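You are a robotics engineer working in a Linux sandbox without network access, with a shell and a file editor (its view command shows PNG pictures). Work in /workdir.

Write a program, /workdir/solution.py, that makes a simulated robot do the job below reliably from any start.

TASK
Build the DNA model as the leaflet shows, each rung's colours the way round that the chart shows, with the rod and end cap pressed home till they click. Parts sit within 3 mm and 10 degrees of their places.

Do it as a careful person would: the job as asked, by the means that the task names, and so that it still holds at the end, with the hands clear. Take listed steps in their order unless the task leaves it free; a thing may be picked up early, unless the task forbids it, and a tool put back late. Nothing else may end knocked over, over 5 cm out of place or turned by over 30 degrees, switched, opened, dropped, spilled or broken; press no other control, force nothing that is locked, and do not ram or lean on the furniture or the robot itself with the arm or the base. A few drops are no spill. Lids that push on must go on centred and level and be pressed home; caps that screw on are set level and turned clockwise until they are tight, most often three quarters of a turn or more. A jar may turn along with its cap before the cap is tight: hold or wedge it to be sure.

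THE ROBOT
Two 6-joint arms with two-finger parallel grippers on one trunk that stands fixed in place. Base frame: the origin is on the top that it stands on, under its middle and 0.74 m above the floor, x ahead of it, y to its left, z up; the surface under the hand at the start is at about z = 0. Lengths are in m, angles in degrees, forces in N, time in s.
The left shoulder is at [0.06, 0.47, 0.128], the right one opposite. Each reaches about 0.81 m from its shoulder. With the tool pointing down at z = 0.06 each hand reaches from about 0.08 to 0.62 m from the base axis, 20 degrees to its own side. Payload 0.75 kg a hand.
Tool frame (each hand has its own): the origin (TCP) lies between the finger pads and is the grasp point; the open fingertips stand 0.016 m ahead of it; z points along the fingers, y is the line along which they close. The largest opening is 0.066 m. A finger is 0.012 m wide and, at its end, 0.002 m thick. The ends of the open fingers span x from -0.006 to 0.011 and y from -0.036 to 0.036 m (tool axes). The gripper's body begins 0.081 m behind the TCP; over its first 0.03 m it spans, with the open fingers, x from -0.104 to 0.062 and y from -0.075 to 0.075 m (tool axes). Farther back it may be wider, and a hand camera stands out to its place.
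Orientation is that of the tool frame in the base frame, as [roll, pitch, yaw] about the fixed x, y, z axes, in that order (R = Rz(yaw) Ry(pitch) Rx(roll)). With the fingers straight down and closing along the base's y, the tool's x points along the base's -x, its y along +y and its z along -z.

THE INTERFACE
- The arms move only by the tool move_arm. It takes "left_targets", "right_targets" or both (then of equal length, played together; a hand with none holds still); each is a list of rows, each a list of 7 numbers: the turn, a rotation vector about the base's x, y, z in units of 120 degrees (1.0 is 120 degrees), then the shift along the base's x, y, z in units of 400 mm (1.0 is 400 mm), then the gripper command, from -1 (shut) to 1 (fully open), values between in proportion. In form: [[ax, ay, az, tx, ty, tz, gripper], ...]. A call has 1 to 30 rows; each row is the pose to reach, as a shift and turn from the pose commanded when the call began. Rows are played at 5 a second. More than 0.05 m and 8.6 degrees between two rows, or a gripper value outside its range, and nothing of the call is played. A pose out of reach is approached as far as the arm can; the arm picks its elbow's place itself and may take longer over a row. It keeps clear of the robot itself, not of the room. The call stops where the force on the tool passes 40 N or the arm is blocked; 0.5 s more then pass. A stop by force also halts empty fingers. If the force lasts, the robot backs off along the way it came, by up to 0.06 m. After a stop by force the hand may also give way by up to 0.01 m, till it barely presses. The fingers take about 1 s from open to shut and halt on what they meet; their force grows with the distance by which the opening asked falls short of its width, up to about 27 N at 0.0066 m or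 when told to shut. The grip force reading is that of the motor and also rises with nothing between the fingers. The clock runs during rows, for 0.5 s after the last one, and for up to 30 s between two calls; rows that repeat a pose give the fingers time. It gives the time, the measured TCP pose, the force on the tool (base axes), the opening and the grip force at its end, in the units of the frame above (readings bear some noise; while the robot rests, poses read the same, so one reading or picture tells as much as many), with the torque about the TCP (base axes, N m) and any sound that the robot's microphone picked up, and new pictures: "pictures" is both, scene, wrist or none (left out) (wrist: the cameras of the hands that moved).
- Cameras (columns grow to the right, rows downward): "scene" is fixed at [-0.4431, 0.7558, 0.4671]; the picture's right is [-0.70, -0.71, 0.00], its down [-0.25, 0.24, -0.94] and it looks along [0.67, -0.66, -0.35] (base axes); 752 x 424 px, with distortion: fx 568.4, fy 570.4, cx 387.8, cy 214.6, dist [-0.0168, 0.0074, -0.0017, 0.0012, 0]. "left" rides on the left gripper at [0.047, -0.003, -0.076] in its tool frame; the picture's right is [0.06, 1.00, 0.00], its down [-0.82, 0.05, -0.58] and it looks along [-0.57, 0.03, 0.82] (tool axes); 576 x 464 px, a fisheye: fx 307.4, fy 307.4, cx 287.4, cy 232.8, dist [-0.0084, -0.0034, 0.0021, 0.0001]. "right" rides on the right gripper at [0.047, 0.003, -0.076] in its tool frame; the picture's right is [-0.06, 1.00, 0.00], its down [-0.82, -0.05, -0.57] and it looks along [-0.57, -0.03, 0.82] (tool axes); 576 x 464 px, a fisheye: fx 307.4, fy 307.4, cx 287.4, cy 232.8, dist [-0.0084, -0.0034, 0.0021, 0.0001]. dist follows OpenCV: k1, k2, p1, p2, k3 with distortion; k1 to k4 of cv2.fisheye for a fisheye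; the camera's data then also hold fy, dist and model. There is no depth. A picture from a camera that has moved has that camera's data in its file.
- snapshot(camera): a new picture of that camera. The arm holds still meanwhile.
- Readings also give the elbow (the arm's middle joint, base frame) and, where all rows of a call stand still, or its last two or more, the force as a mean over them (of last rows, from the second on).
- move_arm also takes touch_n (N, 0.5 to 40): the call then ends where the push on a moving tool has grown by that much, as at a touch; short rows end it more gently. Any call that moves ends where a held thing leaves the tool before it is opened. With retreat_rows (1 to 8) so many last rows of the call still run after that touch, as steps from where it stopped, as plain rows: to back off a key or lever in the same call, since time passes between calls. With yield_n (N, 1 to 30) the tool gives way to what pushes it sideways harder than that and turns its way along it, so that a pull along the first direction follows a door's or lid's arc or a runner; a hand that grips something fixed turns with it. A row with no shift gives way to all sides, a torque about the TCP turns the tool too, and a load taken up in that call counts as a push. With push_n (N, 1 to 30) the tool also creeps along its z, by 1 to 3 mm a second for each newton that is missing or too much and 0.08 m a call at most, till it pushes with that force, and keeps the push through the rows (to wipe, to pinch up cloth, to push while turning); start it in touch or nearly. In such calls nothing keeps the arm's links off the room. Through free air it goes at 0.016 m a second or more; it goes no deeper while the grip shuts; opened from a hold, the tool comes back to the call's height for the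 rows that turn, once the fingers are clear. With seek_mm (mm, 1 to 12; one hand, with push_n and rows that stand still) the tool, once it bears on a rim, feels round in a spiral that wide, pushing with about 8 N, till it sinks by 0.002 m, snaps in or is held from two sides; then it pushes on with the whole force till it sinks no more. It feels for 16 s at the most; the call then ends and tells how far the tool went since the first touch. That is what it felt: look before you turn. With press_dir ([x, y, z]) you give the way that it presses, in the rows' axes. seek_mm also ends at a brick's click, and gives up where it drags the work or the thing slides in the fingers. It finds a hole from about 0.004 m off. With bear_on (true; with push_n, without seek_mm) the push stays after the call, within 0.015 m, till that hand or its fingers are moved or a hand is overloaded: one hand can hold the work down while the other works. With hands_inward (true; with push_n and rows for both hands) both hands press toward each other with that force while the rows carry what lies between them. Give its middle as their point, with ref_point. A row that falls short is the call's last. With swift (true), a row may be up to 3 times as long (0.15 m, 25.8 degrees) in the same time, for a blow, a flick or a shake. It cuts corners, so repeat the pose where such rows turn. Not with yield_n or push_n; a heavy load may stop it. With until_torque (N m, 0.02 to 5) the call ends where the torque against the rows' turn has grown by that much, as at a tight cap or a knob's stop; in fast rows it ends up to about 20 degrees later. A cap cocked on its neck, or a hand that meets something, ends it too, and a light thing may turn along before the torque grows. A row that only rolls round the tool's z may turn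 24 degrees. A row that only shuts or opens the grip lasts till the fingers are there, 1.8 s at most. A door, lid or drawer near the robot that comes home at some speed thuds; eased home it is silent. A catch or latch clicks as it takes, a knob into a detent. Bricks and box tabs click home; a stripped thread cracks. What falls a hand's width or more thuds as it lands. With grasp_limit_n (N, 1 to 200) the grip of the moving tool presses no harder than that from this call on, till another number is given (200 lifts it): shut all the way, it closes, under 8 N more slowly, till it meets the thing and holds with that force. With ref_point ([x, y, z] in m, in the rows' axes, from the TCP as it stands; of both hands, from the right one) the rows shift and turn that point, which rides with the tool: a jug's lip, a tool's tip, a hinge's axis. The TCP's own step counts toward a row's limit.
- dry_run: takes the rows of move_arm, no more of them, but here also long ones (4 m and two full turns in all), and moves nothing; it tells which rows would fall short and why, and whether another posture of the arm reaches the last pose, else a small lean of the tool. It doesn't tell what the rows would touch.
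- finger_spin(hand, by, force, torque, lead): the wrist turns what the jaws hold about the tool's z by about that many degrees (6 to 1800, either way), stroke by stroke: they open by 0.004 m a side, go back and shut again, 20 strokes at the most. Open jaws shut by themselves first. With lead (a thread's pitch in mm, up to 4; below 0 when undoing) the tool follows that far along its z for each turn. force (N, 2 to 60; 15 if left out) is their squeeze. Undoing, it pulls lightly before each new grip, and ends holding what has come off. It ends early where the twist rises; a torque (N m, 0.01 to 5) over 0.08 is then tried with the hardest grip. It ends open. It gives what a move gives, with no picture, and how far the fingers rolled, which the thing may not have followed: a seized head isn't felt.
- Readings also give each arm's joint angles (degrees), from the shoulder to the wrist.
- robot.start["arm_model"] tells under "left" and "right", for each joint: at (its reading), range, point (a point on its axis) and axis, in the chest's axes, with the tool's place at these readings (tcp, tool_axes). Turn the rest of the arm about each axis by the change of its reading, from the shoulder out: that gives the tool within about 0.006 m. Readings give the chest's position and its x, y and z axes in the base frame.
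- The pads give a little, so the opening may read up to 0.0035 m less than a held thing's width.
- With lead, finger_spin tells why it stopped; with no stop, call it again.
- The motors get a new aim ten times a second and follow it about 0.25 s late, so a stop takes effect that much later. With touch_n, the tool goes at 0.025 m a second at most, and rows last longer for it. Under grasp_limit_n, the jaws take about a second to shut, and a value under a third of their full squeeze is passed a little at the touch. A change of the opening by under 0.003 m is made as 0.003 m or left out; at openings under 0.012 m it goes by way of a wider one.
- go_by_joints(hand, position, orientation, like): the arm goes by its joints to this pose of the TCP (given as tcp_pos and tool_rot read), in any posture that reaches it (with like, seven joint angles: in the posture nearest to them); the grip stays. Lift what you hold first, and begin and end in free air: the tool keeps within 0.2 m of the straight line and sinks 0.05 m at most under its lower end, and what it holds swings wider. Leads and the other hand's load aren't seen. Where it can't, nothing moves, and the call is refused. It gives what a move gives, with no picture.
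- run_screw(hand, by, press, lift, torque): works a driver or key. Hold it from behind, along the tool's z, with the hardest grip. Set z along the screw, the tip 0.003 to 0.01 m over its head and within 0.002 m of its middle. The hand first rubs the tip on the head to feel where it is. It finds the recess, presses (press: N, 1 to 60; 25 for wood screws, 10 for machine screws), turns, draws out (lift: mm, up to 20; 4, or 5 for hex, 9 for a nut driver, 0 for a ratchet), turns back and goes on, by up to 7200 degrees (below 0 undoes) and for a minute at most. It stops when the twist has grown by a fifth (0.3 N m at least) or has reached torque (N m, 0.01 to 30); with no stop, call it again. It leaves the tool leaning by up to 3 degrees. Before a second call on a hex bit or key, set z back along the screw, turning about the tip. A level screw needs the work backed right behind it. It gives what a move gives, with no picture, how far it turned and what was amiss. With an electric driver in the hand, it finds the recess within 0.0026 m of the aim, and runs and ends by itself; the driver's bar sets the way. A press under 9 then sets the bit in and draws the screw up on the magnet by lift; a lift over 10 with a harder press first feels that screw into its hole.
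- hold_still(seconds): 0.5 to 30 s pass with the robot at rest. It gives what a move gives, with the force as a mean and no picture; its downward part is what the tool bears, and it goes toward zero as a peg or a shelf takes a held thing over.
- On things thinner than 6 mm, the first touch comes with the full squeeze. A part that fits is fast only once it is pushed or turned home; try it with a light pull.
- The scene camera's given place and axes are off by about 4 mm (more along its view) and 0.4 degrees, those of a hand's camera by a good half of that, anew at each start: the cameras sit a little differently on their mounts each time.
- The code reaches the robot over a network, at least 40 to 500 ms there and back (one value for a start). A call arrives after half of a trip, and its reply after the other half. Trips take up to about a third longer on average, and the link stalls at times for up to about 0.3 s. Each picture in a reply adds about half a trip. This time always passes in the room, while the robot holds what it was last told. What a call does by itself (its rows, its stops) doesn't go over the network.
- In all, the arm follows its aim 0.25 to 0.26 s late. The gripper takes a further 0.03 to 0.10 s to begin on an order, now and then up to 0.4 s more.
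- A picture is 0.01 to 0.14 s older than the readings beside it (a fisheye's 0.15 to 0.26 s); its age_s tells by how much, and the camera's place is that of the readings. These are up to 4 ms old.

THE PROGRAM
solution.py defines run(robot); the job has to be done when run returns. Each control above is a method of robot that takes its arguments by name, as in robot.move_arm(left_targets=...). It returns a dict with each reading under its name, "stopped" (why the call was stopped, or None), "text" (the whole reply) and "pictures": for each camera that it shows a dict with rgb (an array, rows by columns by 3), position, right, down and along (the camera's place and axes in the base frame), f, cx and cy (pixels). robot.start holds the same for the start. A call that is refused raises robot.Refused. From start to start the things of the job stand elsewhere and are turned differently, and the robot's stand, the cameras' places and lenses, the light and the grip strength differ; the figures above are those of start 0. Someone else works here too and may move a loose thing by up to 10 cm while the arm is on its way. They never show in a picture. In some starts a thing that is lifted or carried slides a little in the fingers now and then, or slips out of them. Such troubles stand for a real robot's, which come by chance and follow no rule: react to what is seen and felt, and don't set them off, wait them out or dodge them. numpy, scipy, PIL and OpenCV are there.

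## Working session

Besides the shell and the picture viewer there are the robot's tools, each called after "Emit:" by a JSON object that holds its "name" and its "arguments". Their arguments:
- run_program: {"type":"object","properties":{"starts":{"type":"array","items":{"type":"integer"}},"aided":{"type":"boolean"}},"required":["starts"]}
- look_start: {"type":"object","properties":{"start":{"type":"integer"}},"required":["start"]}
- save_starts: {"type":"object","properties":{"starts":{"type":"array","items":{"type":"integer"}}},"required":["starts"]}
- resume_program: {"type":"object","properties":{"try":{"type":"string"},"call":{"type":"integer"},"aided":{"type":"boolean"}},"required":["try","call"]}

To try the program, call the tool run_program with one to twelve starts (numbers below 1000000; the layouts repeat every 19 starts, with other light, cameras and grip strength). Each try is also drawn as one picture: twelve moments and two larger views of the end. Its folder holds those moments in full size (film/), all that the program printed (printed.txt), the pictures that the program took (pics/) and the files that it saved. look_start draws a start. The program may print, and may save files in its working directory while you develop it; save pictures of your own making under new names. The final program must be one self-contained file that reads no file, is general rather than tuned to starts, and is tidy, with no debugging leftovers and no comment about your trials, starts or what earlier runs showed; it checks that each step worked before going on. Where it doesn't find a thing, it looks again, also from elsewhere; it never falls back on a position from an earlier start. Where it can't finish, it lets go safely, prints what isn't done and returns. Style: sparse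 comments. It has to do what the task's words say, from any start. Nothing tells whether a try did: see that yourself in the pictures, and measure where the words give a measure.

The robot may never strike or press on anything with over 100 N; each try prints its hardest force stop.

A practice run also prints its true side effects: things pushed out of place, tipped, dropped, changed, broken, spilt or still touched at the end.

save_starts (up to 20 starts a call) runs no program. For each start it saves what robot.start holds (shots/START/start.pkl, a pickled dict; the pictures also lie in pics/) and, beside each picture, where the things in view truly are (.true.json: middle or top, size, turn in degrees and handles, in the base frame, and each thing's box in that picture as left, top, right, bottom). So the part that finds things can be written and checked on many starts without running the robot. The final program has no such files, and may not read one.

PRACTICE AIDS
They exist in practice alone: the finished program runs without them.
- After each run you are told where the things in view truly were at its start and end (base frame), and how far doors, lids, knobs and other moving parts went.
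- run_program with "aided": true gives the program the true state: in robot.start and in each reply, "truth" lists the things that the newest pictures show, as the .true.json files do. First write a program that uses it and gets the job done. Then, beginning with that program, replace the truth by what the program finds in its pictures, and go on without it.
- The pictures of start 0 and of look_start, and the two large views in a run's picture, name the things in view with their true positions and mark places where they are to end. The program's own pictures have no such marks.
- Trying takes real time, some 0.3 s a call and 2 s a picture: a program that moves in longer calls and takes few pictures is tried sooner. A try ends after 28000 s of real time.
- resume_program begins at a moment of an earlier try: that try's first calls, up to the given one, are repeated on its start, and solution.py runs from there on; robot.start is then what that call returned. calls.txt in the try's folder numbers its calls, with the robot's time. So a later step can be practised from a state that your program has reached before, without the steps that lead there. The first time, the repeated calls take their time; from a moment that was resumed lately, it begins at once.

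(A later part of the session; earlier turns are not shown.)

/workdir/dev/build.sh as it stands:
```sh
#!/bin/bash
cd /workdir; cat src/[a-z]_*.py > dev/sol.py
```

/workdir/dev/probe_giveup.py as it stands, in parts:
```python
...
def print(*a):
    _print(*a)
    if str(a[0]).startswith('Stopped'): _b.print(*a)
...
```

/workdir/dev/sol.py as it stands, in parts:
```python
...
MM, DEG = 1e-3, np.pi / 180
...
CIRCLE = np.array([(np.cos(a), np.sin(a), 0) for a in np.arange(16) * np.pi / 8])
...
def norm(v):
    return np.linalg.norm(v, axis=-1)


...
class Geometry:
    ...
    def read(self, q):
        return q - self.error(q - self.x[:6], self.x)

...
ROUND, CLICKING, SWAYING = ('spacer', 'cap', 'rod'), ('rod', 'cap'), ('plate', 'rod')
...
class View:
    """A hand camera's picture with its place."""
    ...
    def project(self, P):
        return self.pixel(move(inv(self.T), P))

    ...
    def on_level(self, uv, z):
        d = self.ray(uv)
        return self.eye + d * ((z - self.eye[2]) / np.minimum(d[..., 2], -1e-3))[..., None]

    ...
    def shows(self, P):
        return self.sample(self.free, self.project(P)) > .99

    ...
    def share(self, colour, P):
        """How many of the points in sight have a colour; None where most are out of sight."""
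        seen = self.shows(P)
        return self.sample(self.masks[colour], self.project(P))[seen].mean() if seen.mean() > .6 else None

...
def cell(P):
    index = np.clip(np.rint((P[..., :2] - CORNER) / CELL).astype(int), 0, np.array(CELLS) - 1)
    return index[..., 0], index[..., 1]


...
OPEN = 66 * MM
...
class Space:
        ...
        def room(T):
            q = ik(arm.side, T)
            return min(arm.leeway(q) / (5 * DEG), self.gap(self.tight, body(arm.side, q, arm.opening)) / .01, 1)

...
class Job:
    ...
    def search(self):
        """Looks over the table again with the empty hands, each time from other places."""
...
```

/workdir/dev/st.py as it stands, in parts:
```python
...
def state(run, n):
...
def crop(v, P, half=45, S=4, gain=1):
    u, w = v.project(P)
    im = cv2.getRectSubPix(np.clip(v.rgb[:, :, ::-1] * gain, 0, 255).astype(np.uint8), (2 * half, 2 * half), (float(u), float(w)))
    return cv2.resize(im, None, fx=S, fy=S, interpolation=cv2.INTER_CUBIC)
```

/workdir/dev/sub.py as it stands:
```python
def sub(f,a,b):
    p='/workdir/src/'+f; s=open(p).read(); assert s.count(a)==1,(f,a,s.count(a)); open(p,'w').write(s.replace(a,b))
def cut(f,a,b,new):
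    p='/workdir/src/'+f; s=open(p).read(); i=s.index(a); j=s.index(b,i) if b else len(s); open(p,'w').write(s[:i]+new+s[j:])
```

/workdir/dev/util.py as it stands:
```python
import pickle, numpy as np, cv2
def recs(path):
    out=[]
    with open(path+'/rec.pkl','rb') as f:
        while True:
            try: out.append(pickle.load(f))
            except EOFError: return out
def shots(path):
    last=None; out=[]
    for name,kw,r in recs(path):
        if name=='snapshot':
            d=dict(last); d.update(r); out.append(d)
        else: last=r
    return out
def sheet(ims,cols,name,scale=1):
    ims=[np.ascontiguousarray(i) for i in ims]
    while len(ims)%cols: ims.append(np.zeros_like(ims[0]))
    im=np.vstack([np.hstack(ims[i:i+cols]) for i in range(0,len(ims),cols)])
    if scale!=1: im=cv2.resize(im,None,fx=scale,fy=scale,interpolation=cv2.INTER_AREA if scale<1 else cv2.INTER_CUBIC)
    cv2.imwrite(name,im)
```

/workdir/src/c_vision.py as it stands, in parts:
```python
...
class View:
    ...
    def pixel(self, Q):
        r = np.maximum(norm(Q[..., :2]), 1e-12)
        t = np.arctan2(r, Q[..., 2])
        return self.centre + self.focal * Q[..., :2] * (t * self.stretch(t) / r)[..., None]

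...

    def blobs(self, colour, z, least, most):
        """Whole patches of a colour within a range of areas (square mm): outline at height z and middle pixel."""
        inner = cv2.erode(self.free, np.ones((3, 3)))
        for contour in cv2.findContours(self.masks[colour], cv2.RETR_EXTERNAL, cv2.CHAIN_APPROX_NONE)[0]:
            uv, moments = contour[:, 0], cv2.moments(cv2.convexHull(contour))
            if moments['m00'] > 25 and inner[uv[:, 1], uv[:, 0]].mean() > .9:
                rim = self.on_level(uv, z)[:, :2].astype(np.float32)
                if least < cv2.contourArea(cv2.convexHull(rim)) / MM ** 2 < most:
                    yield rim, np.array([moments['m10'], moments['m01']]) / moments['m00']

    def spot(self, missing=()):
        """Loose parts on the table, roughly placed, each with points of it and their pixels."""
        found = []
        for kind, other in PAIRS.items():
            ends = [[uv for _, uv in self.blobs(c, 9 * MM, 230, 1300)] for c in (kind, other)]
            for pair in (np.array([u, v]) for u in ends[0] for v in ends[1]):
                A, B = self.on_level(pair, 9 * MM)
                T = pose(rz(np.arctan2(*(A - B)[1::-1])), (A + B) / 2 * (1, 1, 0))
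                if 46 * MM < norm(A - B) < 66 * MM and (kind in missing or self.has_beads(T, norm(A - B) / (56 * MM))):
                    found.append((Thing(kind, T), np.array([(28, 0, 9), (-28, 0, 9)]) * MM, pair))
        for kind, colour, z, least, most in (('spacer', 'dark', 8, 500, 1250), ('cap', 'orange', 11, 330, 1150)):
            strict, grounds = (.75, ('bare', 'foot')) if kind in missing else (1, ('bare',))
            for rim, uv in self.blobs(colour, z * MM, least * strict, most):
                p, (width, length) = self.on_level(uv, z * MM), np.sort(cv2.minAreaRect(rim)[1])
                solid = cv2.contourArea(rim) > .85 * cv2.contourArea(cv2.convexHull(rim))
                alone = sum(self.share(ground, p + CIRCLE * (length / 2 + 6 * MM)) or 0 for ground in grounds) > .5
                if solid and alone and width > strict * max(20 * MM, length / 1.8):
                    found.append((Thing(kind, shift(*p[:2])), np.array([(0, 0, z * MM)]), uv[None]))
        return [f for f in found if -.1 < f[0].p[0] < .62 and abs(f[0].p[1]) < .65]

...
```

```bash
cd /workdir; grep -n "TROUBLE\|SEARCH\|LOST\|STEP\|DROP\|move" runs/057_start233/log.txt | head -90; cat dev/st.py; cat dev/tail.py
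```

```text
9:   moved red [ 0.402  0.278 -0.   ] False
11:STEP 0 plate after call 50 t 92
13:  move plate right (0, 90, (-22, 0, 24)) [ 0.335 -0.353  0.026] [0.09  0.047 0.011] True
48:STEP 1 rod after call 74 t 142
50:  move rod right (0, 44, (0, 0, 42)) [ 0.409 -0.361  0.008] [0.136 0.047 0.012] True
54:   moved yellow [ 0.38 -0.12 -0.  ] False
89:STEP 2 spacer after call 105 t 193
91:  move spacer left (120, 70, (0, 0, 12.5)) [0.247 0.345 0.   ] [0.244 0.352 0.   ] False
96:  move spacer left (144, 48, (0, 0, 12.5)) [ 0.249  0.346 -0.   ] [0.136 0.047 0.031] True
107:DROP spacer [0.288 0.228 0.118]
108:  TROUBLE spacer dropped
110:  LOST spacer [0.289 0.227 0.117] 0.0
114:  SEARCH [('cap', 0.24, 0.47), ('red', 0.2, -0.38), ('red', 0.23, -0.21), ('red', 0.25, 0.19), ('red', 0.36, 0.03), ('red', 0.4, 0.28), ('red', 0.4, 0.4), ('spacer', 0.29, 0.24), ('yellow', 0.16, -0.1), ('yellow', 0.25, 0.27), ('yellow', 0.38, -0.27), ('yellow', 0.38, -0.12), ('yellow', 0.39, -0.19), ('yellow', 0.4, 0.17)]
117:   moved red [ 0.361  0.031 -0.   ] False
123:  move spacer left (84, 48, (0, 0, 12.5)) [0.29  0.239 0.   ] [0.137 0.047 0.03 ] True
129:  move spacer left (12, 48, (0, 0, 12.5)) [ 0.29   0.238 -0.   ] [0.137 0.047 0.03 ] True
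139:DROP spacer [0.264 0.205 0.062]
140:  TROUBLE spacer dropped
142:  LOST spacer [0.263 0.204 0.063] 0.0
146:  SEARCH [('cap', 0.24, 0.47), ('red', 0.2, -0.38), ('red', 0.23, -0.21), ('red', 0.25, 0.19), ('red', 0.36, 0.03), ('red', 0.4, 0.28), ('red', 0.4, 0.4), ('spacer', 0.29, 0.23), ('yellow', 0.16, -0.1), ('yellow', 0.25, 0.27), ('yellow', 0.38, -0.27), ('yellow', 0.38, -0.12), ('yellow', 0.39, -0.19), ('yellow', 0.4, 0.17)]
148:   moved yellow [ 0.401  0.174 -0.   ] False
155:  move spacer left (180, 180, (0, 0, 9)) [0.283 0.231 0.013] [0.236 0.357 0.013] False
169:   moved red [ 0.401  0.403 -0.   ] False
176:  move spacer left (180, 141, (0, 0, 13)) [0.236 0.356 0.013] [0.244 0.096 0.   ] False
192:   moved yellow [ 0.248  0.272 -0.   ] False
198:  move spacer right (180, 231, (0, 0, 8)) [0.243 0.095 0.022] [ 0.043 -0.16   0.013] False
206:DROP spacer [0.243 0.095 0.14 ]
207:  TROUBLE spacer dropped
209:  LOST spacer [0.242 0.095 0.142] 0.0
212:  SEARCH [('cap', 0.24, 0.47), ('red', 0.2, -0.38), ('red', 0.23, -0.21), ('red', 0.25, 0.19), ('red', 0.36, 0.03), ('red', 0.4, 0.28), ('red', 0.4, 0.4), ('yellow', 0.16, -0.1), ('yellow', 0.25, 0.27), ('yellow', 0.38, -0.27), ('yellow', 0.38, -0.12), ('yellow', 0.39, -0.19), ('yellow', 0.4, 0.17)]
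213:  TROUBLE spacer it is not in sight
217:   moved yellow [ 0.383 -0.116  0.   ] False
218:  SEARCH [('cap', 0.24, 0.47), ('red', 0.2, -0.38), ('red', 0.23, -0.21), ('red', 0.25, 0.19), ('red', 0.36, 0.03), ('red', 0.4, 0.28), ('red', 0.4, 0.4), ('yellow', 0.16, -0.1), ('yellow', 0.25, 0.27), ('yellow', 0.38, -0.27), ('yellow', 0.38, -0.12), ('yellow', 0.39, -0.19), ('yellow', 0.4, 0.17)]
219:  TROUBLE spacer it is not in sight
223:   moved red [0.362 0.034 0.   ] False
224:  SEARCH [('cap', 0.24, 0.47), ('red', 0.2, -0.38), ('red', 0.23, -0.21), ('red', 0.25, 0.19), ('red', 0.36, 0.03), ('red', 0.4, 0.28), ('red', 0.4, 0.4), ('yellow', 0.16, -0.1), ('yellow', 0.25, 0.27), ('yellow', 0.38, -0.27), ('yellow', 0.38, -0.12), ('yellow', 0.39, -0.19), ('yellow', 0.4, 0.17)]
225:  TROUBLE spacer it is not in sight
229:  SEARCH [('cap', 0.24, 0.47), ('red', 0.2, -0.38), ('red', 0.23, -0.21), ('red', 0.25, 0.19), ('red', 0.36, 0.03), ('red', 0.4, 0.28), ('red', 0.4, 0.4), ('yellow', 0.16, -0.1), ('yellow', 0.25, 0.27), ('yellow', 0.38, -0.27), ('yellow', 0.38, -0.12), ('yellow', 0.39, -0.19), ('yellow', 0.4, 0.17)]
230:  TROUBLE spacer it is not in sight
234:  SEARCH [('cap', 0.24, 0.47), ('red', 0.2, -0.38), ('red', 0.23, -0.21), ('red', 0.25, 0.19), ('red', 0.36, 0.03), ('red', 0.4, 0.28), ('red', 0.4, 0.4), ('yellow', 0.16, -0.1), ('yellow', 0.25, 0.27), ('yellow', 0.38, -0.27), ('yellow', 0.38, -0.12), ('yellow', 0.39, -0.19), ('yellow', 0.4, 0.17)]
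235:  TROUBLE spacer it is not in sight
239:  SEARCH [('cap', 0.24, 0.47), ('red', 0.2, -0.38), ('red', 0.23, -0.21), ('red', 0.25, 0.19), ('red', 0.36, 0.03), ('red', 0.4, 0.28), ('red', 0.4, 0.4), ('yellow', 0.16, -0.1), ('yellow', 0.25, 0.27), ('yellow', 0.38, -0.27), ('yellow', 0.38, -0.12), ('yellow', 0.39, -0.19), ('yellow', 0.4, 0.17)]
240:  TROUBLE spacer it is not in sight
245:  SEARCH [('cap', 0.24, 0.47), ('red', 0.2, -0.38), ('red', 0.23, -0.21), ('red', 0.25, 0.19), ('red', 0.36, 0.03), ('red', 0.4, 0.28), ('red', 0.4, 0.4), ('yellow', 0.16, -0.1), ('yellow', 0.25, 0.27), ('yellow', 0.38, -0.27), ('yellow', 0.38, -0.12), ('yellow', 0.39, -0.19), ('yellow', 0.4, 0.17)]
246:  TROUBLE spacer it is not in sight
252:  SEARCH [('cap', 0.24, 0.47), ('red', 0.2, -0.38), ('red', 0.23, -0.21), ('red', 0.25, 0.19), ('red', 0.36, 0.03), ('red', 0.4, 0.28), ('red', 0.4, 0.4), ('yellow', 0.16, -0.1), ('yellow', 0.25, 0.27), ('yellow', 0.38, -0.27), ('yellow', 0.38, -0.12), ('yellow', 0.39, -0.19), ('yellow', 0.4, 0.17)]
253:  TROUBLE spacer it is not in sight
259:  SEARCH [('cap', 0.24, 0.47), ('red', 0.2, -0.38), ('red', 0.23, -0.21), ('red', 0.25, 0.19), ('red', 0.36, 0.03), ('red', 0.4, 0.28), ('red', 0.4, 0.4), ('spacer', 0.21, 0.1), ('yellow', 0.16, -0.1), ('yellow', 0.25, 0.27), ('yellow', 0.38, -0.27), ('yellow', 0.38, -0.12), ('yellow', 0.39, -0.19), ('yellow', 0.4, 0.17)]
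269:  move spacer left (0, 321, (0, 0, 8)) [0.212 0.097 0.022] [0.308 0.471 0.013] False
283:   moved spacer [0.313 0.489 0.   ] True
285:   moved yellow [ 0.248  0.279 -0.   ] False
292:  move spacer left (0, 51, (0, 0, 13)) [0.315 0.48  0.013] [0.34 0.48 0.  ] False
302:DROP spacer [0.283 0.461 0.059]
303:  TROUBLE spacer dropped
305:  LOST spacer [0.284 0.461 0.059] 0.0
308:   moved yellow [ 0.249  0.274 -0.   ] False
310:  SEARCH [('cap', 0.24, 0.47), ('red', 0.2, -0.38), ('red', 0.23, -0.21), ('red', 0.25, 0.19), ('red', 0.36, 0.03), ('red', 0.4, 0.28), ('red', 0.4, 0.4), ('spacer', 0.27, 0.41), ('yellow', 0.16, -0.1), ('yellow', 0.25, 0.27), ('yellow', 0.38, -0.27), ('yellow', 0.38, -0.12), ('yellow', 0.39, -0.19), ('yellow', 0.4, 0.17)]
311:   moved red [ 0.401  0.404 -0.   ] False
313:   moved red [ 0.247  0.192 -0.   ] False
314:   moved yellow [ 0.248  0.277 -0.   ] False
316:   moved red [ 0.404  0.404 -0.   ] False
322:  move spacer left (0, 0, (0, 0, 9)) [0.281 0.414 0.013] [0.378 0.487 0.013] False
331:DROP spacer [0.377 0.486 0.042]
332:  TROUBLE spacer dropped
334:  LOST spacer [0.377 0.486 0.042] 0.0
338:   moved red [0.248 0.188 0.   ] False
339:  SEARCH [('cap', 0.24, 0.47), ('red', 0.2, -0.38), ('red', 0.23, -0.21), ('red', 0.25, 0.19), ('red', 0.36, 0.03), ('red', 0.4, 0.28), ('red', 0.4, 0.4), ('spacer', 0.33, 0.43), ('yellow', 0.16, -0.1), ('yellow', 0.25, 0.28), ('yellow', 0.38, -0.27), ('yellow', 0.38, -0.12), ('yellow', 0.39, -0.19), ('yellow', 0.4, 0.17)]
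347:  move spacer left (0, 321, (0, 0, 8)) [0.324 0.433 0.022] [0.248 0.568 0.013] False
363:   moved spacer [0.238 0.58  0.   ] True
371:  move spacer left (180, 141, (0, 0, 13)) [0.244 0.572 0.013] [0.276 0.576 0.   ] False
380:DROP spacer [0.231 0.55  0.043]
381:  TROUBLE spacer dropped
383:  LOST spacer [0.231 0.55  0.044] 0.0
387:  SEARCH [('cap', 0.24, 0.47), ('red', 0.2, -0.38), ('red', 0.23, -0.21), ('red', 0.25, 0.19), ('red', 0.36, 0.03), ('red', 0.4, 0.28), ('red', 0.4, 0.4), ('spacer', 0.23, 0.57), ('yellow', 0.16, -0.1), ('yellow', 0.25, 0.28), ('yellow', 0.38, -0.27), ('yellow', 0.38, -0.12), ('yellow', 0.39, -0.19), ('yellow', 0.4, 0.17)]
395:  move spacer left (180, 141, (0, 0, 13)) [0.228 0.576 0.013] [0.308 0.544 0.   ] False
413:   moved cap [ 0.243  0.474 -0.   ] False
418:  move spacer left (0, 321, (0, 0, 8)) [0.309 0.542 0.022] [0.312 0.568 0.013] False
433:   moved spacer [0.31  0.584 0.   ] True
441:  move spacer left (0, 51, (0, 0, 13)) [0.313 0.576 0.013] [0.276 0.576 0.   ] False
466:  move spacer left (168, 48, (0, 0, 12.5)) [0.274 0.576 0.   ] [0.138 0.047 0.03 ] True
473:STEP 2 spacer after call 766 t 1417
"""Loads a saved state with its view."""
import sys, pickle, glob, re
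from util import *
exec(open('/workdir/dev/sol.py').read().split('def run(robot)')[0], globals())
_t = open('/workdir/dev/tail.py').read()
exec(_t[_t.index('def _live'):_t.index('class _Stop')], globals())
np.set_printoptions(suppress=True, linewidth=200)
_R = {}
live = _live
def state(run, n):
    path = '/workdir/runs/' + run
    if run not in _R: _R.clear(); _R[run] = recs(path)
    R = _R[run]
    f = sorted(glob.glob(path + '/st%03d_*.pkl' % n))[0]
    d, before, k, opening = pickle.load(open(f, 'rb'))
    job = _live(d, {})
    m = re.search(r"RESUME, STATES = \d+, '(.*)'", open(path + '/solution.py').read()).group(1)
    off = pickle.load(open(m, 'rb'))[2] if m else 0
    arm = job.arms[k]
    r = R[n - off][2]
    return job, arm, View(r['pictures'][arm.side], arm.geometry, opening), r.get('truth')
def crop(v, P, half=45, S=4, gain=1):
    u, w = v.project(P)
    im = cv2.getRectSubPix(np.clip(v.rgb[:, :, ::-1] * gain, 0, 255).astype(np.uint8), (2 * half, 2 * half), (float(u), float(w)))
    return cv2.resize(im, None, fx=S, fy=S, interpolation=cv2.INTER_CUBIC)


import pickle as _pk, io as _io, traceback as _tb
np.set_printoptions(suppress=True, linewidth=200)
import builtins as _b
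_LOG = []
def print(*a):
    if not _LOG: _LOG.append(open('log.txt', 'w'))
    _b.print(*a, file=_LOG[0], flush=True)
class _Rec:
    def __init__(s, robot):
        s._r, s.start, s.Refused, s.n, s.last = robot, robot.start, robot.Refused, 0, robot.start
        s.truth = robot.start.get('truth', []); s._f = open('rec.pkl', 'wb'); _pk.dump(('start', {}, robot.start), s._f)
    def __getattr__(s, name):
        def call(**kw):
            r = getattr(s._r, name)(**kw); s.n += 1
            if 'time' in r: s.last = r
            if 'truth' in r and r.get('pictures'): s.truth = r['truth']
            _pk.dump((name, kw, r), s._f); s._f.flush()
            extra = [k for k in r if k not in _KNOWN and not k.startswith(('left', 'right'))]
            if extra: print('   REPLY', s.n, {k: r[k] for k in extra})
            return r
        return call
_KNOWN = ('head pan, tilt', 'hardest press of base, trunk or arm so far', 'stops so far', 'stopped', 'text', 'time', 'chest position', 'chest axes', 'truth', 'pictures', 'taken')
_J = {}
class _Un(_pk.Unpickler):
    def find_class(s, m, n): return globals()[n] if n in ('Job', 'Arm', 'Room', 'Thing', 'Geometry', 'Grip') else super().find_class(m, n)
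def _plain(o, seen):
    if type(o).__name__ in ('Job', 'Arm', 'Room', 'Thing', 'Geometry', 'Grip'):
        if id(o) not in seen:
            seen[id(o)] = d = {'__c': type(o).__name__}
            d.update({k: _plain(v, seen) for k, v in o.__dict__.items() if k not in ('robot', 'shape')})
        return seen[id(o)]
    if isinstance(o, (list, tuple)): return type(o)(_plain(v, seen) for v in o)
    return o
def _live(o, seen, robot=None):
    if isinstance(o, dict) and '__c' in o:
        if id(o) not in seen:
            seen[id(o)] = x = object.__new__(globals()[o['__c']])
            x.__dict__.update({k: _live(v, seen, robot) for k, v in o.items() if k != '__c'})
            if o['__c'] == 'Thing': x.shape = SHAPES[x.kind]
            if o['__c'] in ('Arm', 'Job'): x.robot = robot
            for k, v in dict(Thing=dict(fallen=False, laid=np.zeros(3)), Arm=dict(shunned=[], wall=-.65), Job=dict(searches=0, aim=None, placed=None, seat=None, unpressed=False)).get(o['__c'], {}).items(): x.__dict__.setdefault(k, v)
        return seen[id(o)]
    if isinstance(o, (list, tuple)): return type(o)(_live(v, seen, robot) for v in o)
    return o
class _Stop(BaseException): pass
def _tower():
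    tr = getattr(_J['robot'], 'truth', [])
    f = [t for t in tr if 'foot' in t['name']]
    if not f: return ''
    f = f[0]; c = np.array(f['centre'])
    on = sorted([t for t in tr if t is not f and norm(np.array(t['centre'][:2]) - c[:2]) < .05 and t['centre'][2] > .02], key=lambda t: t['centre'][2])
    return 'foot %s %d | ' % (f['centre'][:2], f['yaw']) + ' '.join('%s:z%d,a%d,t%d,d%d' % (t['name'][:3], t['foot_top_z'][0] * 1000 + .5, (t['yaw'] - f['yaw']) % 360, t['tilt'], norm(np.array(t['centre'][:2]) - c[:2]) * 1000 + .5) for t in on)
def checkpoint(job):
    robot, k = _J['robot'], len(job.room.model) - 1
    _pk.dump((_plain(job, {}), k, robot.n), open('ck%02d.pkl' % k, 'wb'))
    print('TRUE', _tower())
    print('STEP', k, (STEPS + [('done',)])[k][0], 'after call', robot.n, 't %.0f' % robot.last['time'])
    if k >= STOP: raise _Stop()
def note_trouble(kind, error):
    _J.setdefault('troubles', []).append('%d:%s:%s' % (_J['robot'].n, kind, str(error)[:70]))
    print('TRUE', _tower())
    if len(_J['troubles']) > 7: raise _Stop()
def show(v, thing, share, count, before, S=2):
    job, n = _J['job'], _J['robot'].n
    d = untwist(inv(before) @ thing.T) / np.r_[[MM] * 3, [DEG] * 3]
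    print('  ', n, 'fit', thing.kind, 'share %.2f' % share, count, d.round(1))
    things, tag = job.room.things, 'v'
    _pk.dump((_plain(job, {}), before, [a.geometry for a in job.arms].index(v.geometry), v.opening), open('st%03d_%s.pkl' % (n, tag), 'wb')) if STATES else 0
    im = cv2.resize(np.ascontiguousarray(v.rgb[:, :, ::-1]).astype(np.uint8), None, fx=S, fy=S, interpolation=cv2.INTER_CUBIC)
    for t in things:
        if norm(t.p - v.eye) > .42: continue
        W = move(t.T, outline(t.shape, move(inv(t.T), v.eye))[0])
        ok = cast(things, v.eye, unit(W - v.eye))[0] > norm(W - v.eye) - .0012
        for u in np.clip(v.project(W[ok]), -9, 999): cv2.circle(im, tuple(np.round((u + .5) * S - .5).astype(int).tolist()), 1, (255, 0, 255), -1)
    cv2.imwrite('ov%03d_%s.jpg' % (n, tag), im)
def run(robot):
    robot = _Rec(robot)
    try:
        if RESUME:
            d, _, robot.n = _pk.load(open(RESUME, 'rb'))
            job = _live(d, {}, robot)
        else: job = Job(robot)
        _J['job'], _J['robot'] = job, robot
        job.build()
    except _Stop: pass
    except Exception as e:
        print(_tb.format_exc()); _b.print('FAILED', repr(e), [f.name for f in _tb.extract_tb(e.__traceback__)][1:])
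    _b.print(len(job.room.model) - 1, 'steps;', _J.get('troubles', ''))
    print('END', _tower())
```

```bash
cd /workdir/dev; ./build.sh; ls ../runs/057_start233/st* | head -40; cat > q.py <<'EOF'
from st import *
run='057_start233'
R=recs('/workdir/runs/'+run)
import glob,re
ns=sorted(int(re.search(r'st(\d+)',f.split('/')[-1]).group(1)) for f in glob.glob('/workdir/runs/'+run+'/st*.pkl'))
print(ns)
n0=max(n for n in ns if n<260)
job,arm,v,_=state(run,n0)
P0=np.array([.213,.096,.012])
ims=[]
for n in range(n0+1,330):
    r=R[n][2]
    for a in job.arms:
        pic=(r.get('pictures') or {}).get(a.side)
        if pic is None: continue
        v=View(pic,a.geometry,OPEN)
        if not v.shows(P0[None])[0]: continue
        uv=v.project(P0)
        out=[]
        inner=cv2.erode(v.free,np.ones((3,3)))
        for contour in cv2.findContours(v.masks['dark'], cv2.RETR_EXTERNAL, cv2.CHAIN_APPROX_NONE)[0]:
            if cv2.pointPolygonTest(cv2.convexHull(contour),(float(uv[0]),float(uv[1])),True)>-3:
                u=contour[:,0]; rim=v.on_level(u,8*MM)[:,:2].astype(np.float32)
                w,l=np.sort(cv2.minAreaRect(rim)[1])
                p=v.on_level(uv,8*MM)
                out.append((round(cv2.contourArea(cv2.convexHull(rim))/MM**2), round(cv2.contourArea(rim)/max(cv2.contourArea(cv2.convexHull(rim)),1e-9),2), round(w/MM),round(l/MM), [v.share(g,p+CIRCLE*(l/2+6*MM)) for g in ('bare','foot')], round(inner[u[:,1],u[:,0]].mean(),2)))
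        print(n,a.side,round(norm(v.eye-P0),2),out)
        c=crop(v,P0,40,3)
        m=cv2.resize(cv2.getRectSubPix((v.masks['dark']*255).astype(np.uint8),(80,80),(float(uv[0]),float(uv[1]))),None,fx=3,fy=3,interpolation=cv2.INTER_NEAREST)
        ims.append(np.vstack([c,cv2.cvtColor(m,cv2.COLOR_GRAY2BGR)]))
ims=ims[:14]
while len(ims)%7: ims.append(ims[0]*0)
cv2.imwrite('/workdir/pics/q1.png',np.vstack([np.hstack(ims[i:i+7]) for i in range(0,len(ims),7)]))
EOF
python3 q.py
```

```text
../runs/057_start233/st053_v.pkl
../runs/057_start233/st061_v.pkl
../runs/057_start233/st074_v.pkl
../runs/057_start233/st078_v.pkl
../runs/057_start233/st086_v.pkl
../runs/057_start233/st105_v.pkl
../runs/057_start233/st108_v.pkl
../runs/057_start233/st110_v.pkl
../runs/057_start233/st148_v.pkl
../runs/057_start233/st150_v.pkl
../runs/057_start233/st152_v.pkl
../runs/057_start233/st154_v.pkl
../runs/057_start233/st157_v.pkl
../runs/057_start233/st159_v.pkl
../runs/057_start233/st195_v.pkl
../runs/057_start233/st197_v.pkl
../runs/057_start233/st199_v.pkl
../runs/057_start233/st201_v.pkl
../runs/057_start233/st203_v.pkl
../runs/057_start233/st218_v.pkl
../runs/057_start233/st220_v.pkl
../runs/057_start233/st222_v.pkl
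../runs/057_start233/st224_v.pkl
../runs/057_start233/st226_v.pkl
../runs/057_start233/st242_v.pkl
../runs/057_start233/st244_v.pkl
../runs/057_start233/st246_v.pkl
../runs/057_start233/st248_v.pkl
../runs/057_start233/st251_v.pkl
../runs/057_start233/st490_v.pkl
../runs/057_start233/st494_v.pkl
../runs/057_start233/st496_v.pkl
../runs/057_start233/st498_v.pkl
../runs/057_start233/st501_v.pkl
../runs/057_start233/st517_v.pkl
../runs/057_start233/st519_v.pkl
../runs/057_start233/st521_v.pkl
../runs/057_start233/st523_v.pkl
../runs/057_start233/st526_v.pkl
../runs/057_start233/st560_v.pkl
[53, 61, 74, 78, 86, 105, 108, 110, 148, 150, 152, 154, 157, 159, 195, 197, 199, 201, 203, 218, 220, 222, 224, 226, 242, 244, 246, 248, 251, 490, 494, 496, 498, 501, 517, 519, 521, 523, 526, 560, 562, 564, 566, 568, 602, 604, 606, 608, 612, 629, 632, 634, 636, 638, 676, 679, 681, 683, 686, 702, 704, 706, 709, 713, 728, 730, 732, 734, 738, 756, 758, 760, 762, 765]
265 left 0.4 [(6339, 0.19, 45, 154, [np.float64(0.9090909090909091), np.float64(0.09090909090909091)], np.float32(0.99))]
267 left 0.51 [(9775, 0.16, 98, 170, [np.float64(0.6875), np.float64(0.25)], np.float32(0.99))]
276 right 0.48 [(6762, 0.22, 46, 161, [np.float64(0.625), np.float64(0.25)], np.float32(0.99))]
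278 right 0.44 [(7651, 0.2, 55, 164, [np.float64(0.625), np.float64(0.25)], np.float32(0.95))]
290 left 0.41 [(8759, 0.13, 67, 170, [np.float64(0.7142857142857143), np.float64(0.21428571428571427)], np.float32(1.0))]
292 left 0.54 [(12468, 0.14, 114, 181, [np.float64(0.5625), np.float64(0.25)], np.float32(1.0))]
303 right 0.41 [(3167, 0.4, 40, 134, [np.float64(0.75), np.float64(0.25)], np.float32(0.99))]
305 right 0.63 [(11820, 0.17, 89, 204, [None, None], np.float32(1.0))]
307 right 0.46 [(8722, 0.16, 66, 173, [np.float64(0.5625), np.float64(0.1875)], np.float32(0.99))]
315 left 0.4 [(3966, 0.24, 41, 147, [np.float64(0.75), np.float64(0.25)], np.float32(1.0))]
317 left 0.44 [(3292, 0.3, 33, 147, [np.float64(0.9090909090909091), np.float64(0.09090909090909091)], np.float32(0.94))]
321 left 0.51 [(11653, 0.13, 109, 180, [np.float64(0.5), np.float64(0.2857142857142857)], np.float32(1.0))]
328 right 0.48 [(10811, 0.13, 83, 194, [np.float64(0.5625), np.float64(0.25)], np.float32(0.99))]
```

View /workdir/pics/q1.png

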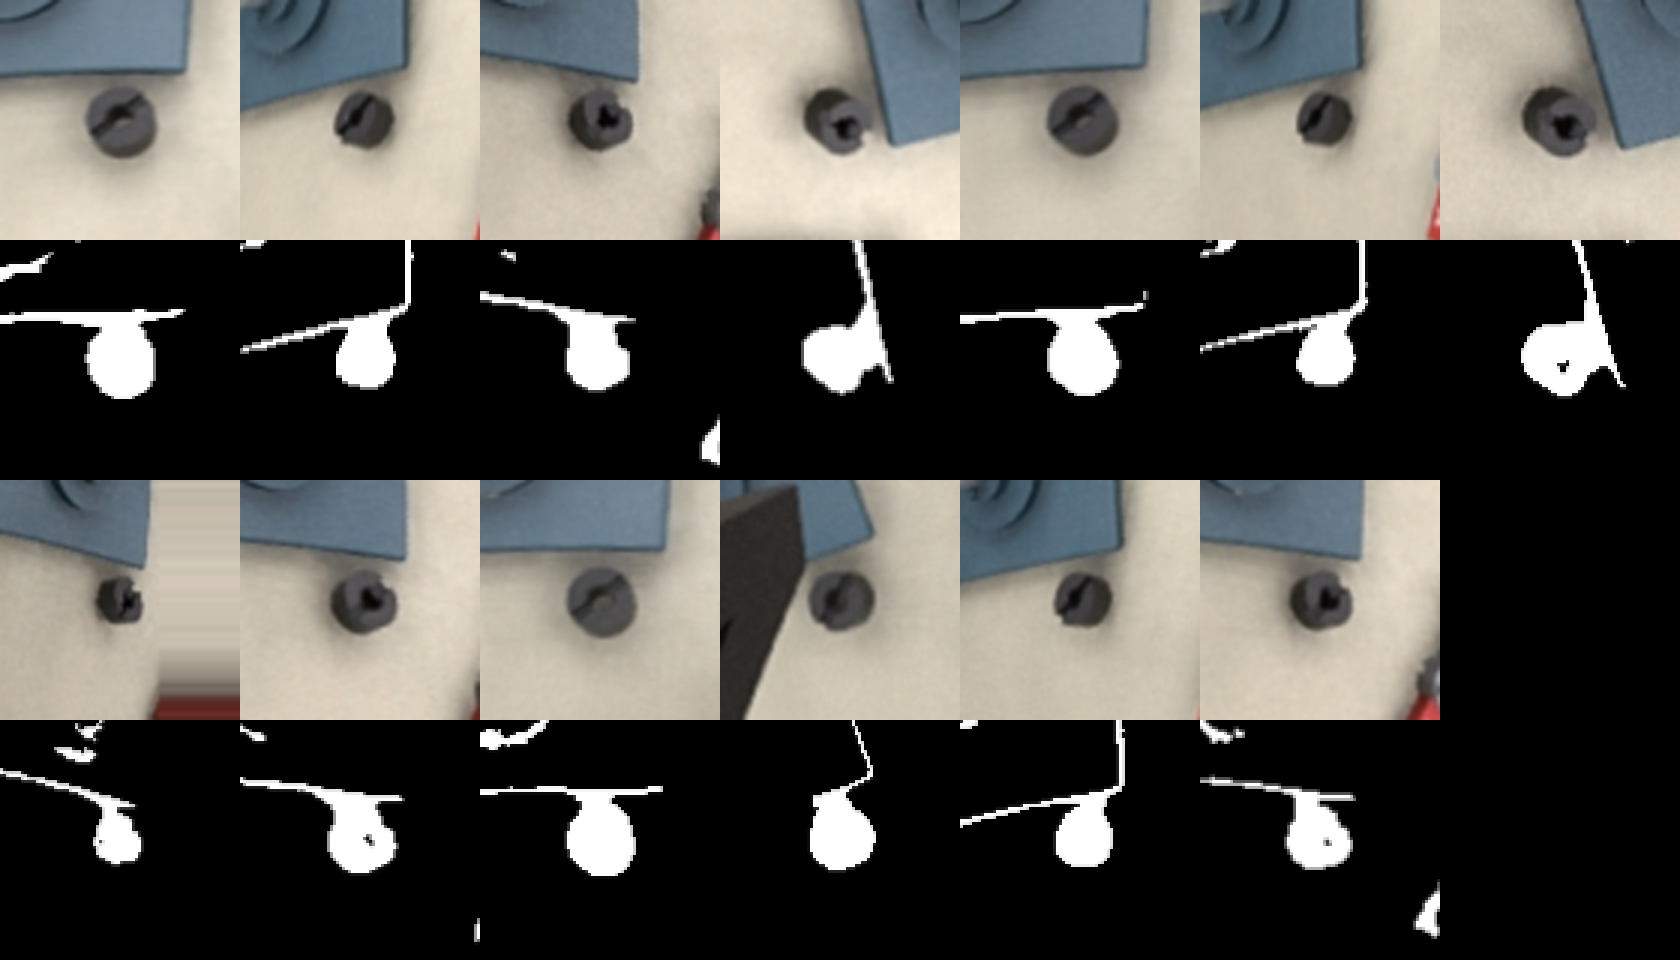

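```bash
cd /workdir/dev; cp -r ../src ../bak/src_057; cat > e1.py <<'EOF'
from sub import *
sub('c_vision.py','''    def blobs(self, colour, z, least, most):
        """Whole patches of a colour within a range of areas (square mm): outline at height z and middle pixel."""
        inner = cv2.erode(self.free, np.ones((3, 3)))
        for contour in cv2.findContours(self.masks[colour], cv2.RETR_EXTERNAL, cv2.CHAIN_APPROX_NONE)[0]:''','''    def blobs(self, colour, z, least, most, smoothing=1):
        """Whole patches of a colour within a range of areas (square mm): outline at height z and middle pixel."""
        inner, mask = cv2.erode(self.free, np.ones((3, 3))), cv2.medianBlur(self.masks[colour], smoothing)
        for contour in cv2.findContours(mask, cv2.RETR_EXTERNAL, cv2.CHAIN_APPROX_NONE)[0]:''')
sub('c_vision.py','''            strict, grounds = (.75, ('bare', 'foot')) if kind in missing else (1, ('bare',))
            for rim, uv in self.blobs(colour, z * MM, least * strict, most):''','''            strict, smoothing, grounds = (.75, 9, ('bare', 'foot')) if kind in missing else (1, 1, ('bare',))
            for rim, uv in self.blobs(colour, z * MM, least * strict, most, smoothing):''')
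EOF
python3 e1.py; ./build.sh; cat > q.py <<'EOF'
from st import *
import glob,re,sys
from multiprocessing import Pool
def one(run):
    R=recs('/workdir/runs/'+run)
    ns=sorted(int(re.search(r'st(\d+)',f.split('/')[-1]).group(1)) for f in glob.glob('/workdir/runs/'+run+'/st*.pkl'))
    job,arm,v,_=state(run,ns[0])
    res={}
    orig=View.blobs
    for n in range(1,len(R)):
        r=R[n][2]
        for a in job.arms:
            pic=(r.get('pictures') or {}).get(a.side)
            if pic is None or 'truth' not in r: continue
            if pic['position'][2]<.3 or r[a.side+'_grip_width']<.06: continue
            v=View(pic,a.geometry,OPEN)
            for sm in (1,5,7,9):
                View.blobs=lambda s,c,z,l,m,smoothing=1: orig(s,c,z,l,m,sm if smoothing>1 else 1)
                for th,_,_ in v.spot(['spacer','cap']):
                    if th.kind not in ROUND or not job.room.table[cell(th.p)] or norm(th.p-v.eye)>.48: continue
                    d=sorted((norm(np.array(t['centre'][:2])-th.p[:2]),t['name']) for t in r['truth'])
                    ok=any(dd<.02 and th.kind in nm for dd,nm in d)
                    res.setdefault((th.kind,sm,ok),[]).append((n,th.p[:2].round(2).tolist(),d[0][1] if d and d[0][0]<.07 else ''))
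            View.blobs=orig
    return run,res
runs=[p.split('/')[-1] for p in sorted(glob.glob('/workdir/runs/057_*'))]
tot={}
for run,res in Pool(6).map(one,runs):
    print(run,{k:len(v) for k,v in sorted(res.items())})
    for k,v in res.items():
        tot[k]=tot.get(k,0)+len(v)
        if not k[2] and k[1] in(1,9): print('    ',k,v[:5])
print(sorted(tot.items()))
EOF
time python3 q.py
```

```text
multiprocessing.pool.RemoteTraceback: 
"""
Traceback (most recent call last):
  File "/workdir/dev/q.py", line 15, in one
    if pic['position'][2]<.3 or r[a.side+'_grip_width']<.06: continue
                                ~^^^^^^^^^^^^^^^^^^^^^^
KeyError: 'left_grip_width'
"""

The above exception was the direct cause of the following exception:

Traceback (most recent call last):
  File "/workdir/dev/q.py", line 28, in <module>
    for run,res in Pool(6).map(one,runs):
                   ~~~~~~~~~~~^^^^^^^^^^
KeyError: 'left_grip_width'

real	0m3.144s
user	0m2.382s
sys	0m3.003s
```

```bash
cd /workdir/dev; python3 - <<'EOF'
s=open('q.py').read()
s=s.replace("r[a.side+'_grip_width']<.06","R[n-1][2].get(a.side+'_grip_width',0)<.06").replace(" or 'truth' not in r: continue",": continue\n            if 'truth' not in r: continue")
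open('q.py','w').write(s)
EOF
time python3 q.py
```

```text
057_start229 {('cap', 1, False): 9, ('cap', 1, True): 1, ('cap', 5, False): 9, ('cap', 5, True): 1, ('cap', 7, False): 9, ('cap', 7, True): 1, ('cap', 9, False): 9, ('cap', 9, True): 1, ('spacer', 1, False): 6, ('spacer', 1, True): 2, ('spacer', 5, False): 8, ('spacer', 5, True): 2, ('spacer', 7, False): 10, ('spacer', 7, True): 2, ('spacer', 9, False): 6, ('spacer', 9, True): 2}
     ('cap', 1, False) [(6, [0.49, 0.33], ''), (8, [0.49, 0.33], ''), (269, [0.49, 0.33], ''), (275, [0.49, 0.33], ''), (401, [0.49, 0.33], '')]
     ('cap', 9, False) [(6, [0.49, 0.33], ''), (8, [0.49, 0.33], ''), (269, [0.49, 0.33], ''), (275, [0.49, 0.33], ''), (401, [0.49, 0.33], '')]
     ('spacer', 9, False) [(420, [0.34, 0.01], 'red and green rung'), (570, [0.34, 0.01], ''), (702, [0.37, -0.09], ''), (702, [0.19, -0.12], ''), (719, [0.18, 0.12], '')]
     ('spacer', 1, False) [(465, [0.24, 0.15], ''), (516, [0.26, 0.13], ''), (702, [0.37, -0.09], ''), (702, [0.19, -0.12], ''), (708, [0.21, -0.11], '')]
057_start230 {('cap', 1, False): 19, ('cap', 5, False): 19, ('cap', 7, False): 19, ('cap', 9, False): 19, ('spacer', 1, True): 8, ('spacer', 5, False): 1, ('spacer', 5, True): 8, ('spacer', 7, False): 1, ('spacer', 7, True): 8, ('spacer', 9, False): 1, ('spacer', 9, True): 8}
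     ('cap', 1, False) [(10, [0.23, 0.27], ''), (12, [0.23, 0.27], ''), (14, [0.23, 0.27], ''), (18, [0.23, 0.27], ''), (142, [0.23, 0.27], '')]
     ('cap', 9, False) [(10, [0.23, 0.27], ''), (12, [0.23, 0.27], ''), (14, [0.23, 0.27], ''), (18, [0.23, 0.27], ''), (142, [0.23, 0.27], '')]
     ('spacer', 9, False) [(153, [0.25, 0.01], 'centre rod')]
057_start231 {('cap', 1, False): 19, ('cap', 5, False): 19, ('cap', 7, False): 19, ('cap', 9, False): 19, ('spacer', 1, False): 8, ('spacer', 1, True): 5, ('spacer', 5, False): 8, ('spacer', 5, True): 5, ('spacer', 7, False): 10, ('spacer', 7, True): 5, ('spacer', 9, False): 9, ('spacer', 9, True): 5}
     ('cap', 1, False) [(10, [0.21, 0.28], ''), (12, [0.21, 0.28], ''), (14, [0.21, 0.28], ''), (18, [0.21, 0.28], ''), (131, [0.22, 0.28], '')]
     ('cap', 9, False) [(10, [0.21, 0.28], ''), (12, [0.21, 0.28], ''), (14, [0.21, 0.28], ''), (18, [0.21, 0.28], ''), (131, [0.22, 0.28], '')]
     ('spacer', 9, False) [(148, [0.23, 0.02], 'centre rod'), (418, [0.27, 0.02], 'black spacer'), (517, [0.27, 0.13], ''), (517, [0.29, 0.07], ''), (641, [0.32, 0.04], '')]
     ('spacer', 1, False) [(405, [0.18, -0.08], 'name plate'), (411, [0.32, -0.09], ''), (424, [0.32, 0.07], ''), (424, [0.16, 0.08], ''), (517, [0.27, 0.13], '')]
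057_start233 {('cap', 1, False): 26, ('cap', 5, False): 26, ('cap', 7, False): 26, ('cap', 9, False): 26, ('spacer', 1, True): 15, ('spacer', 5, True): 21, ('spacer', 7, False): 2, ('spacer', 7, True): 32, ('spacer', 9, False): 2, ('spacer', 9, True): 39}
     ('cap', 1, False) [(12, [0.24, 0.47], ''), (14, [0.24, 0.47], ''), (128, [0.24, 0.47], ''), (132, [0.24, 0.47], ''), (175, [0.24, 0.47], '')]
     ('cap', 9, False) [(12, [0.24, 0.47], ''), (14, [0.24, 0.47], ''), (128, [0.24, 0.47], ''), (132, [0.24, 0.47], ''), (175, [0.24, 0.47], '')]
     ('spacer', 9, False) [(278, [0.12, 0.08], 'name plate'), (378, [0.12, 0.07], 'centre rod')]
057_start234 {('cap', 1, False): 20, ('cap', 5, False): 20, ('cap', 7, False): 20, ('cap', 9, False): 20, ('spacer', 1, False): 12, ('spacer', 1, True): 3, ('spacer', 5, False): 25, ('spacer', 5, True): 3, ('spacer', 7, False): 22, ('spacer', 7, True): 3, ('spacer', 9, False): 24, ('spacer', 9, True): 3}
     ('cap', 1, False) [(12, [0.12, 0.26], ''), (14, [0.12, 0.26], ''), (25, [0.12, 0.26], ''), (322, [0.12, 0.26], ''), (326, [0.12, 0.26], '')]
     ('cap', 9, False) [(12, [0.12, 0.26], ''), (14, [0.12, 0.26], ''), (25, [0.12, 0.26], ''), (322, [0.12, 0.26], ''), (326, [0.12, 0.26], '')]
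     ('spacer', 9, False) [(333, [0.31, -0.04], 'black spacer'), (544, [0.29, 0.17], ''), (544, [0.31, 0.09], ''), (544, [0.15, 0.02], ''), (597, [0.17, -0.12], '')]
     ('spacer', 1, False) [(537, [0.15, -0.09], ''), (544, [0.29, 0.16], ''), (544, [0.31, 0.09], ''), (597, [0.17, -0.12], ''), (641, [0.35, -0.1], '')]
057_start235 {('cap', 1, False): 18, ('cap', 5, False): 18, ('cap', 7, False): 18, ('cap', 9, False): 18, ('spacer', 1, False): 9, ('spacer', 1, True): 9, ('spacer', 5, False): 17, ('spacer', 5, True): 9, ('spacer', 7, False): 18, ('spacer', 7, True): 9, ('spacer', 9, False): 19, ('spacer', 9, True): 9}
     ('cap', 1, False) [(8, [0.48, 0.18], ''), (10, [0.48, 0.18], ''), (16, [0.48, 0.18], ''), (25, [0.48, 0.18], ''), (110, [0.48, 0.18], '')]
     ('cap', 9, False) [(8, [0.48, 0.18], ''), (10, [0.48, 0.18], ''), (16, [0.48, 0.18], ''), (25, [0.48, 0.18], ''), (110, [0.48, 0.18], '')]
     ('spacer', 9, False) [(283, [0.3, -0.01], 'black spacer'), (511, [0.33, 0.02], 'red and green rung'), (611, [0.29, 0.1], 'red and green rung'), (611, [0.35, -0.02], ''), (615, [0.3, 0.1], 'red and green rung')]
     ('spacer', 1, False) [(502, [0.17, -0.15], ''), (511, [0.33, 0.02], 'red and green rung'), (615, [0.3, 0.1], 'red and green rung'), (724, [0.35, -0.05], ''), (736, [0.17, -0.14], '')]
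057_start237 {('cap', 1, False): 7, ('cap', 1, True): 3, ('cap', 5, False): 7, ('cap', 5, True): 3, ('cap', 7, False): 7, ('cap', 7, True): 3, ('cap', 9, False): 7, ('cap', 9, True): 3, ('spacer', 1, False): 1, ('spacer', 1, True): 4, ('spacer', 5, False): 1, ('spacer', 5, True): 4, ('spacer', 7, False): 2, ('spacer', 7, True): 4, ('spacer', 9, False): 3, ('spacer', 9, True): 4}
     ('cap', 1, False) [(10, [0.19, 0.28], 'black spacer'), (12, [0.19, 0.28], 'black spacer'), (14, [0.19, 0.28], 'black spacer'), (18, [0.19, 0.28], 'black spacer'), (320, [0.19, 0.28], '')]
     ('cap', 9, False) [(10, [0.19, 0.28], 'black spacer'), (12, [0.19, 0.28], 'black spacer'), (14, [0.19, 0.28], 'black spacer'), (18, [0.19, 0.28], 'black spacer'), (320, [0.19, 0.28], '')]
     ('spacer', 9, False) [(329, [0.3, -0.11], 'yellow and blue rung'), (333, [0.24, -0.02], 'name plate'), (445, [0.35, -0.08], 'yellow and blue rung')]
     ('spacer', 1, False) [(445, [0.39, 0.03], '')]
057_start238 {('cap', 1, False): 12, ('cap', 5, False): 12, ('cap', 7, False): 12, ('cap', 9, False): 12, ('spacer', 1, True): 7, ('spacer', 5, False): 4, ('spacer', 5, True): 7, ('spacer', 7, False): 2, ('spacer', 7, True): 7, ('spacer', 9, False): 3, ('spacer', 9, True): 7}
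     ('cap', 1, False) [(6, [0.47, 0.29], ''), (8, [0.47, 0.3], ''), (153, [0.47, 0.3], ''), (155, [0.47, 0.3], ''), (247, [0.47, 0.29], '')]
     ('cap', 9, False) [(6, [0.47, 0.29], ''), (8, [0.47, 0.3], ''), (153, [0.47, 0.3], ''), (155, [0.47, 0.3], ''), (247, [0.47, 0.29], '')]
     ('spacer', 9, False) [(159, [0.18, -0.11], 'name plate'), (170, [0.19, -0.11], 'black spacer'), (637, [0.23, -0.04], 'centre rod')]
057_start240 {('cap', 1, False): 8, ('cap', 5, False): 8, ('cap', 7, False): 8, ('cap', 9, False): 8, ('spacer', 1, True): 7, ('spacer', 5, True): 7, ('spacer', 7, False): 1, ('spacer', 7, True): 8, ('spacer', 9, False): 1, ('spacer', 9, True): 7}
     ('cap', 1, False) [(6, [0.38, 0.43], ''), (8, [0.38, 0.43], ''), (12, [0.38, 0.43], ''), (204, [0.38, 0.43], ''), (206, [0.38, 0.43], '')]
     ('cap', 9, False) [(6, [0.38, 0.43], ''), (8, [0.38, 0.43], ''), (12, [0.38, 0.43], ''), (204, [0.38, 0.43], ''), (206, [0.38, 0.43], '')]
     ('spacer', 9, False) [(225, [0.24, -0.01], 'black spacer')]
057_start241 {('cap', 1, False): 17, ('cap', 5, False): 17, ('cap', 7, False): 17, ('cap', 9, False): 17, ('spacer', 1, False): 2, ('spacer', 1, True): 3, ('spacer', 5, False): 5, ('spacer', 5, True): 9, ('spacer', 7, False): 6, ('spacer', 7, True): 10, ('spacer', 9, False): 4, ('spacer', 9, True): 11}
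     ('cap', 1, False) [(6, [0.32, 0.42], ''), (8, [0.32, 0.42], ''), (12, [0.32, 0.42], ''), (149, [0.32, 0.42], ''), (151, [0.32, 0.42], '')]
     ('cap', 9, False) [(6, [0.32, 0.42], ''), (8, [0.32, 0.42], ''), (12, [0.32, 0.42], ''), (149, [0.32, 0.42], ''), (151, [0.32, 0.42], '')]
     ('spacer', 9, False) [(153, [0.25, -0.04], 'black spacer'), (155, [0.25, -0.04], 'black spacer'), (212, [0.26, 0.0], 'black spacer'), (608, [0.29, 0.0], 'name plate')]
     ('spacer', 1, False) [(155, [0.25, -0.04], 'black spacer'), (619, [0.19, 0.13], '')]
057_start242 {('cap', 1, False): 40, ('cap', 5, False): 40, ('cap', 7, False): 40, ('cap', 9, False): 40, ('spacer', 1, False): 3, ('spacer', 1, True): 9, ('spacer', 5, False): 4, ('spacer', 5, True): 8, ('spacer', 7, False): 6, ('spacer', 7, True): 8, ('spacer', 9, False): 5, ('spacer', 9, True): 8}
     ('cap', 1, False) [(8, [0.33, 0.04], ''), (10, [0.33, 0.04], ''), (16, [0.33, 0.04], ''), (18, [0.33, 0.04], ''), (25, [0.33, 0.04], '')]
     ('cap', 9, False) [(8, [0.33, 0.04], ''), (10, [0.33, 0.04], ''), (16, [0.33, 0.04], ''), (18, [0.33, 0.04], ''), (25, [0.33, 0.04], '')]
     ('spacer', 9, False) [(447, [0.33, 0.28], 'red and green rung'), (468, [0.28, 0.01], 'black spacer'), (491, [0.33, 0.29], 'red and green rung'), (606, [0.4, -0.1], 'yellow and blue rung'), (674, [0.29, -0.13], '')]
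     ('spacer', 1, False) [(591, [0.24, -0.11], ''), (674, [0.29, -0.13], ''), (674, [0.15, -0.03], 'name plate')]
057_start296 {('cap', 1, False): 22, ('cap', 5, False): 22, ('cap', 7, False): 22, ('cap', 9, False): 22, ('spacer', 1, True): 5, ('spacer', 5, False): 2, ('spacer', 5, True): 6, ('spacer', 7, False): 2, ('spacer', 7, True): 6, ('spacer', 9, False): 2, ('spacer', 9, True): 6}
     ('cap', 1, False) [(6, [0.41, 0.2], ''), (8, [0.41, 0.2], ''), (10, [0.41, 0.2], ''), (18, [0.41, 0.2], ''), (41, [0.41, 0.2], '')]
     ('cap', 9, False) [(6, [0.41, 0.2], ''), (8, [0.41, 0.2], ''), (10, [0.4, 0.2], ''), (18, [0.41, 0.2], ''), (41, [0.41, 0.2], '')]
     ('spacer', 9, False) [(211, [0.47, -0.07], 'black spacer'), (226, [0.47, -0.04], 'black spacer')]
[(('cap', 1, False), 217), (('cap', 1, True), 4), (('cap', 5, False), 217), (('cap', 5, True), 4), (('cap', 7, False), 217), (('cap', 7, True), 4), (('cap', 9, False), 217), (('cap', 9, True), 4), (('spacer', 1, False), 41), (('spacer', 1, True), 77), (('spacer', 5, False), 75), (('spacer', 5, True), 89), (('spacer', 7, False), 82), (('spacer', 7, True), 102), (('spacer', 9, False), 79), (('spacer', 9, True), 109)]
real	0m32.192s
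user	0m59.555s
sys	0m2.213s
```

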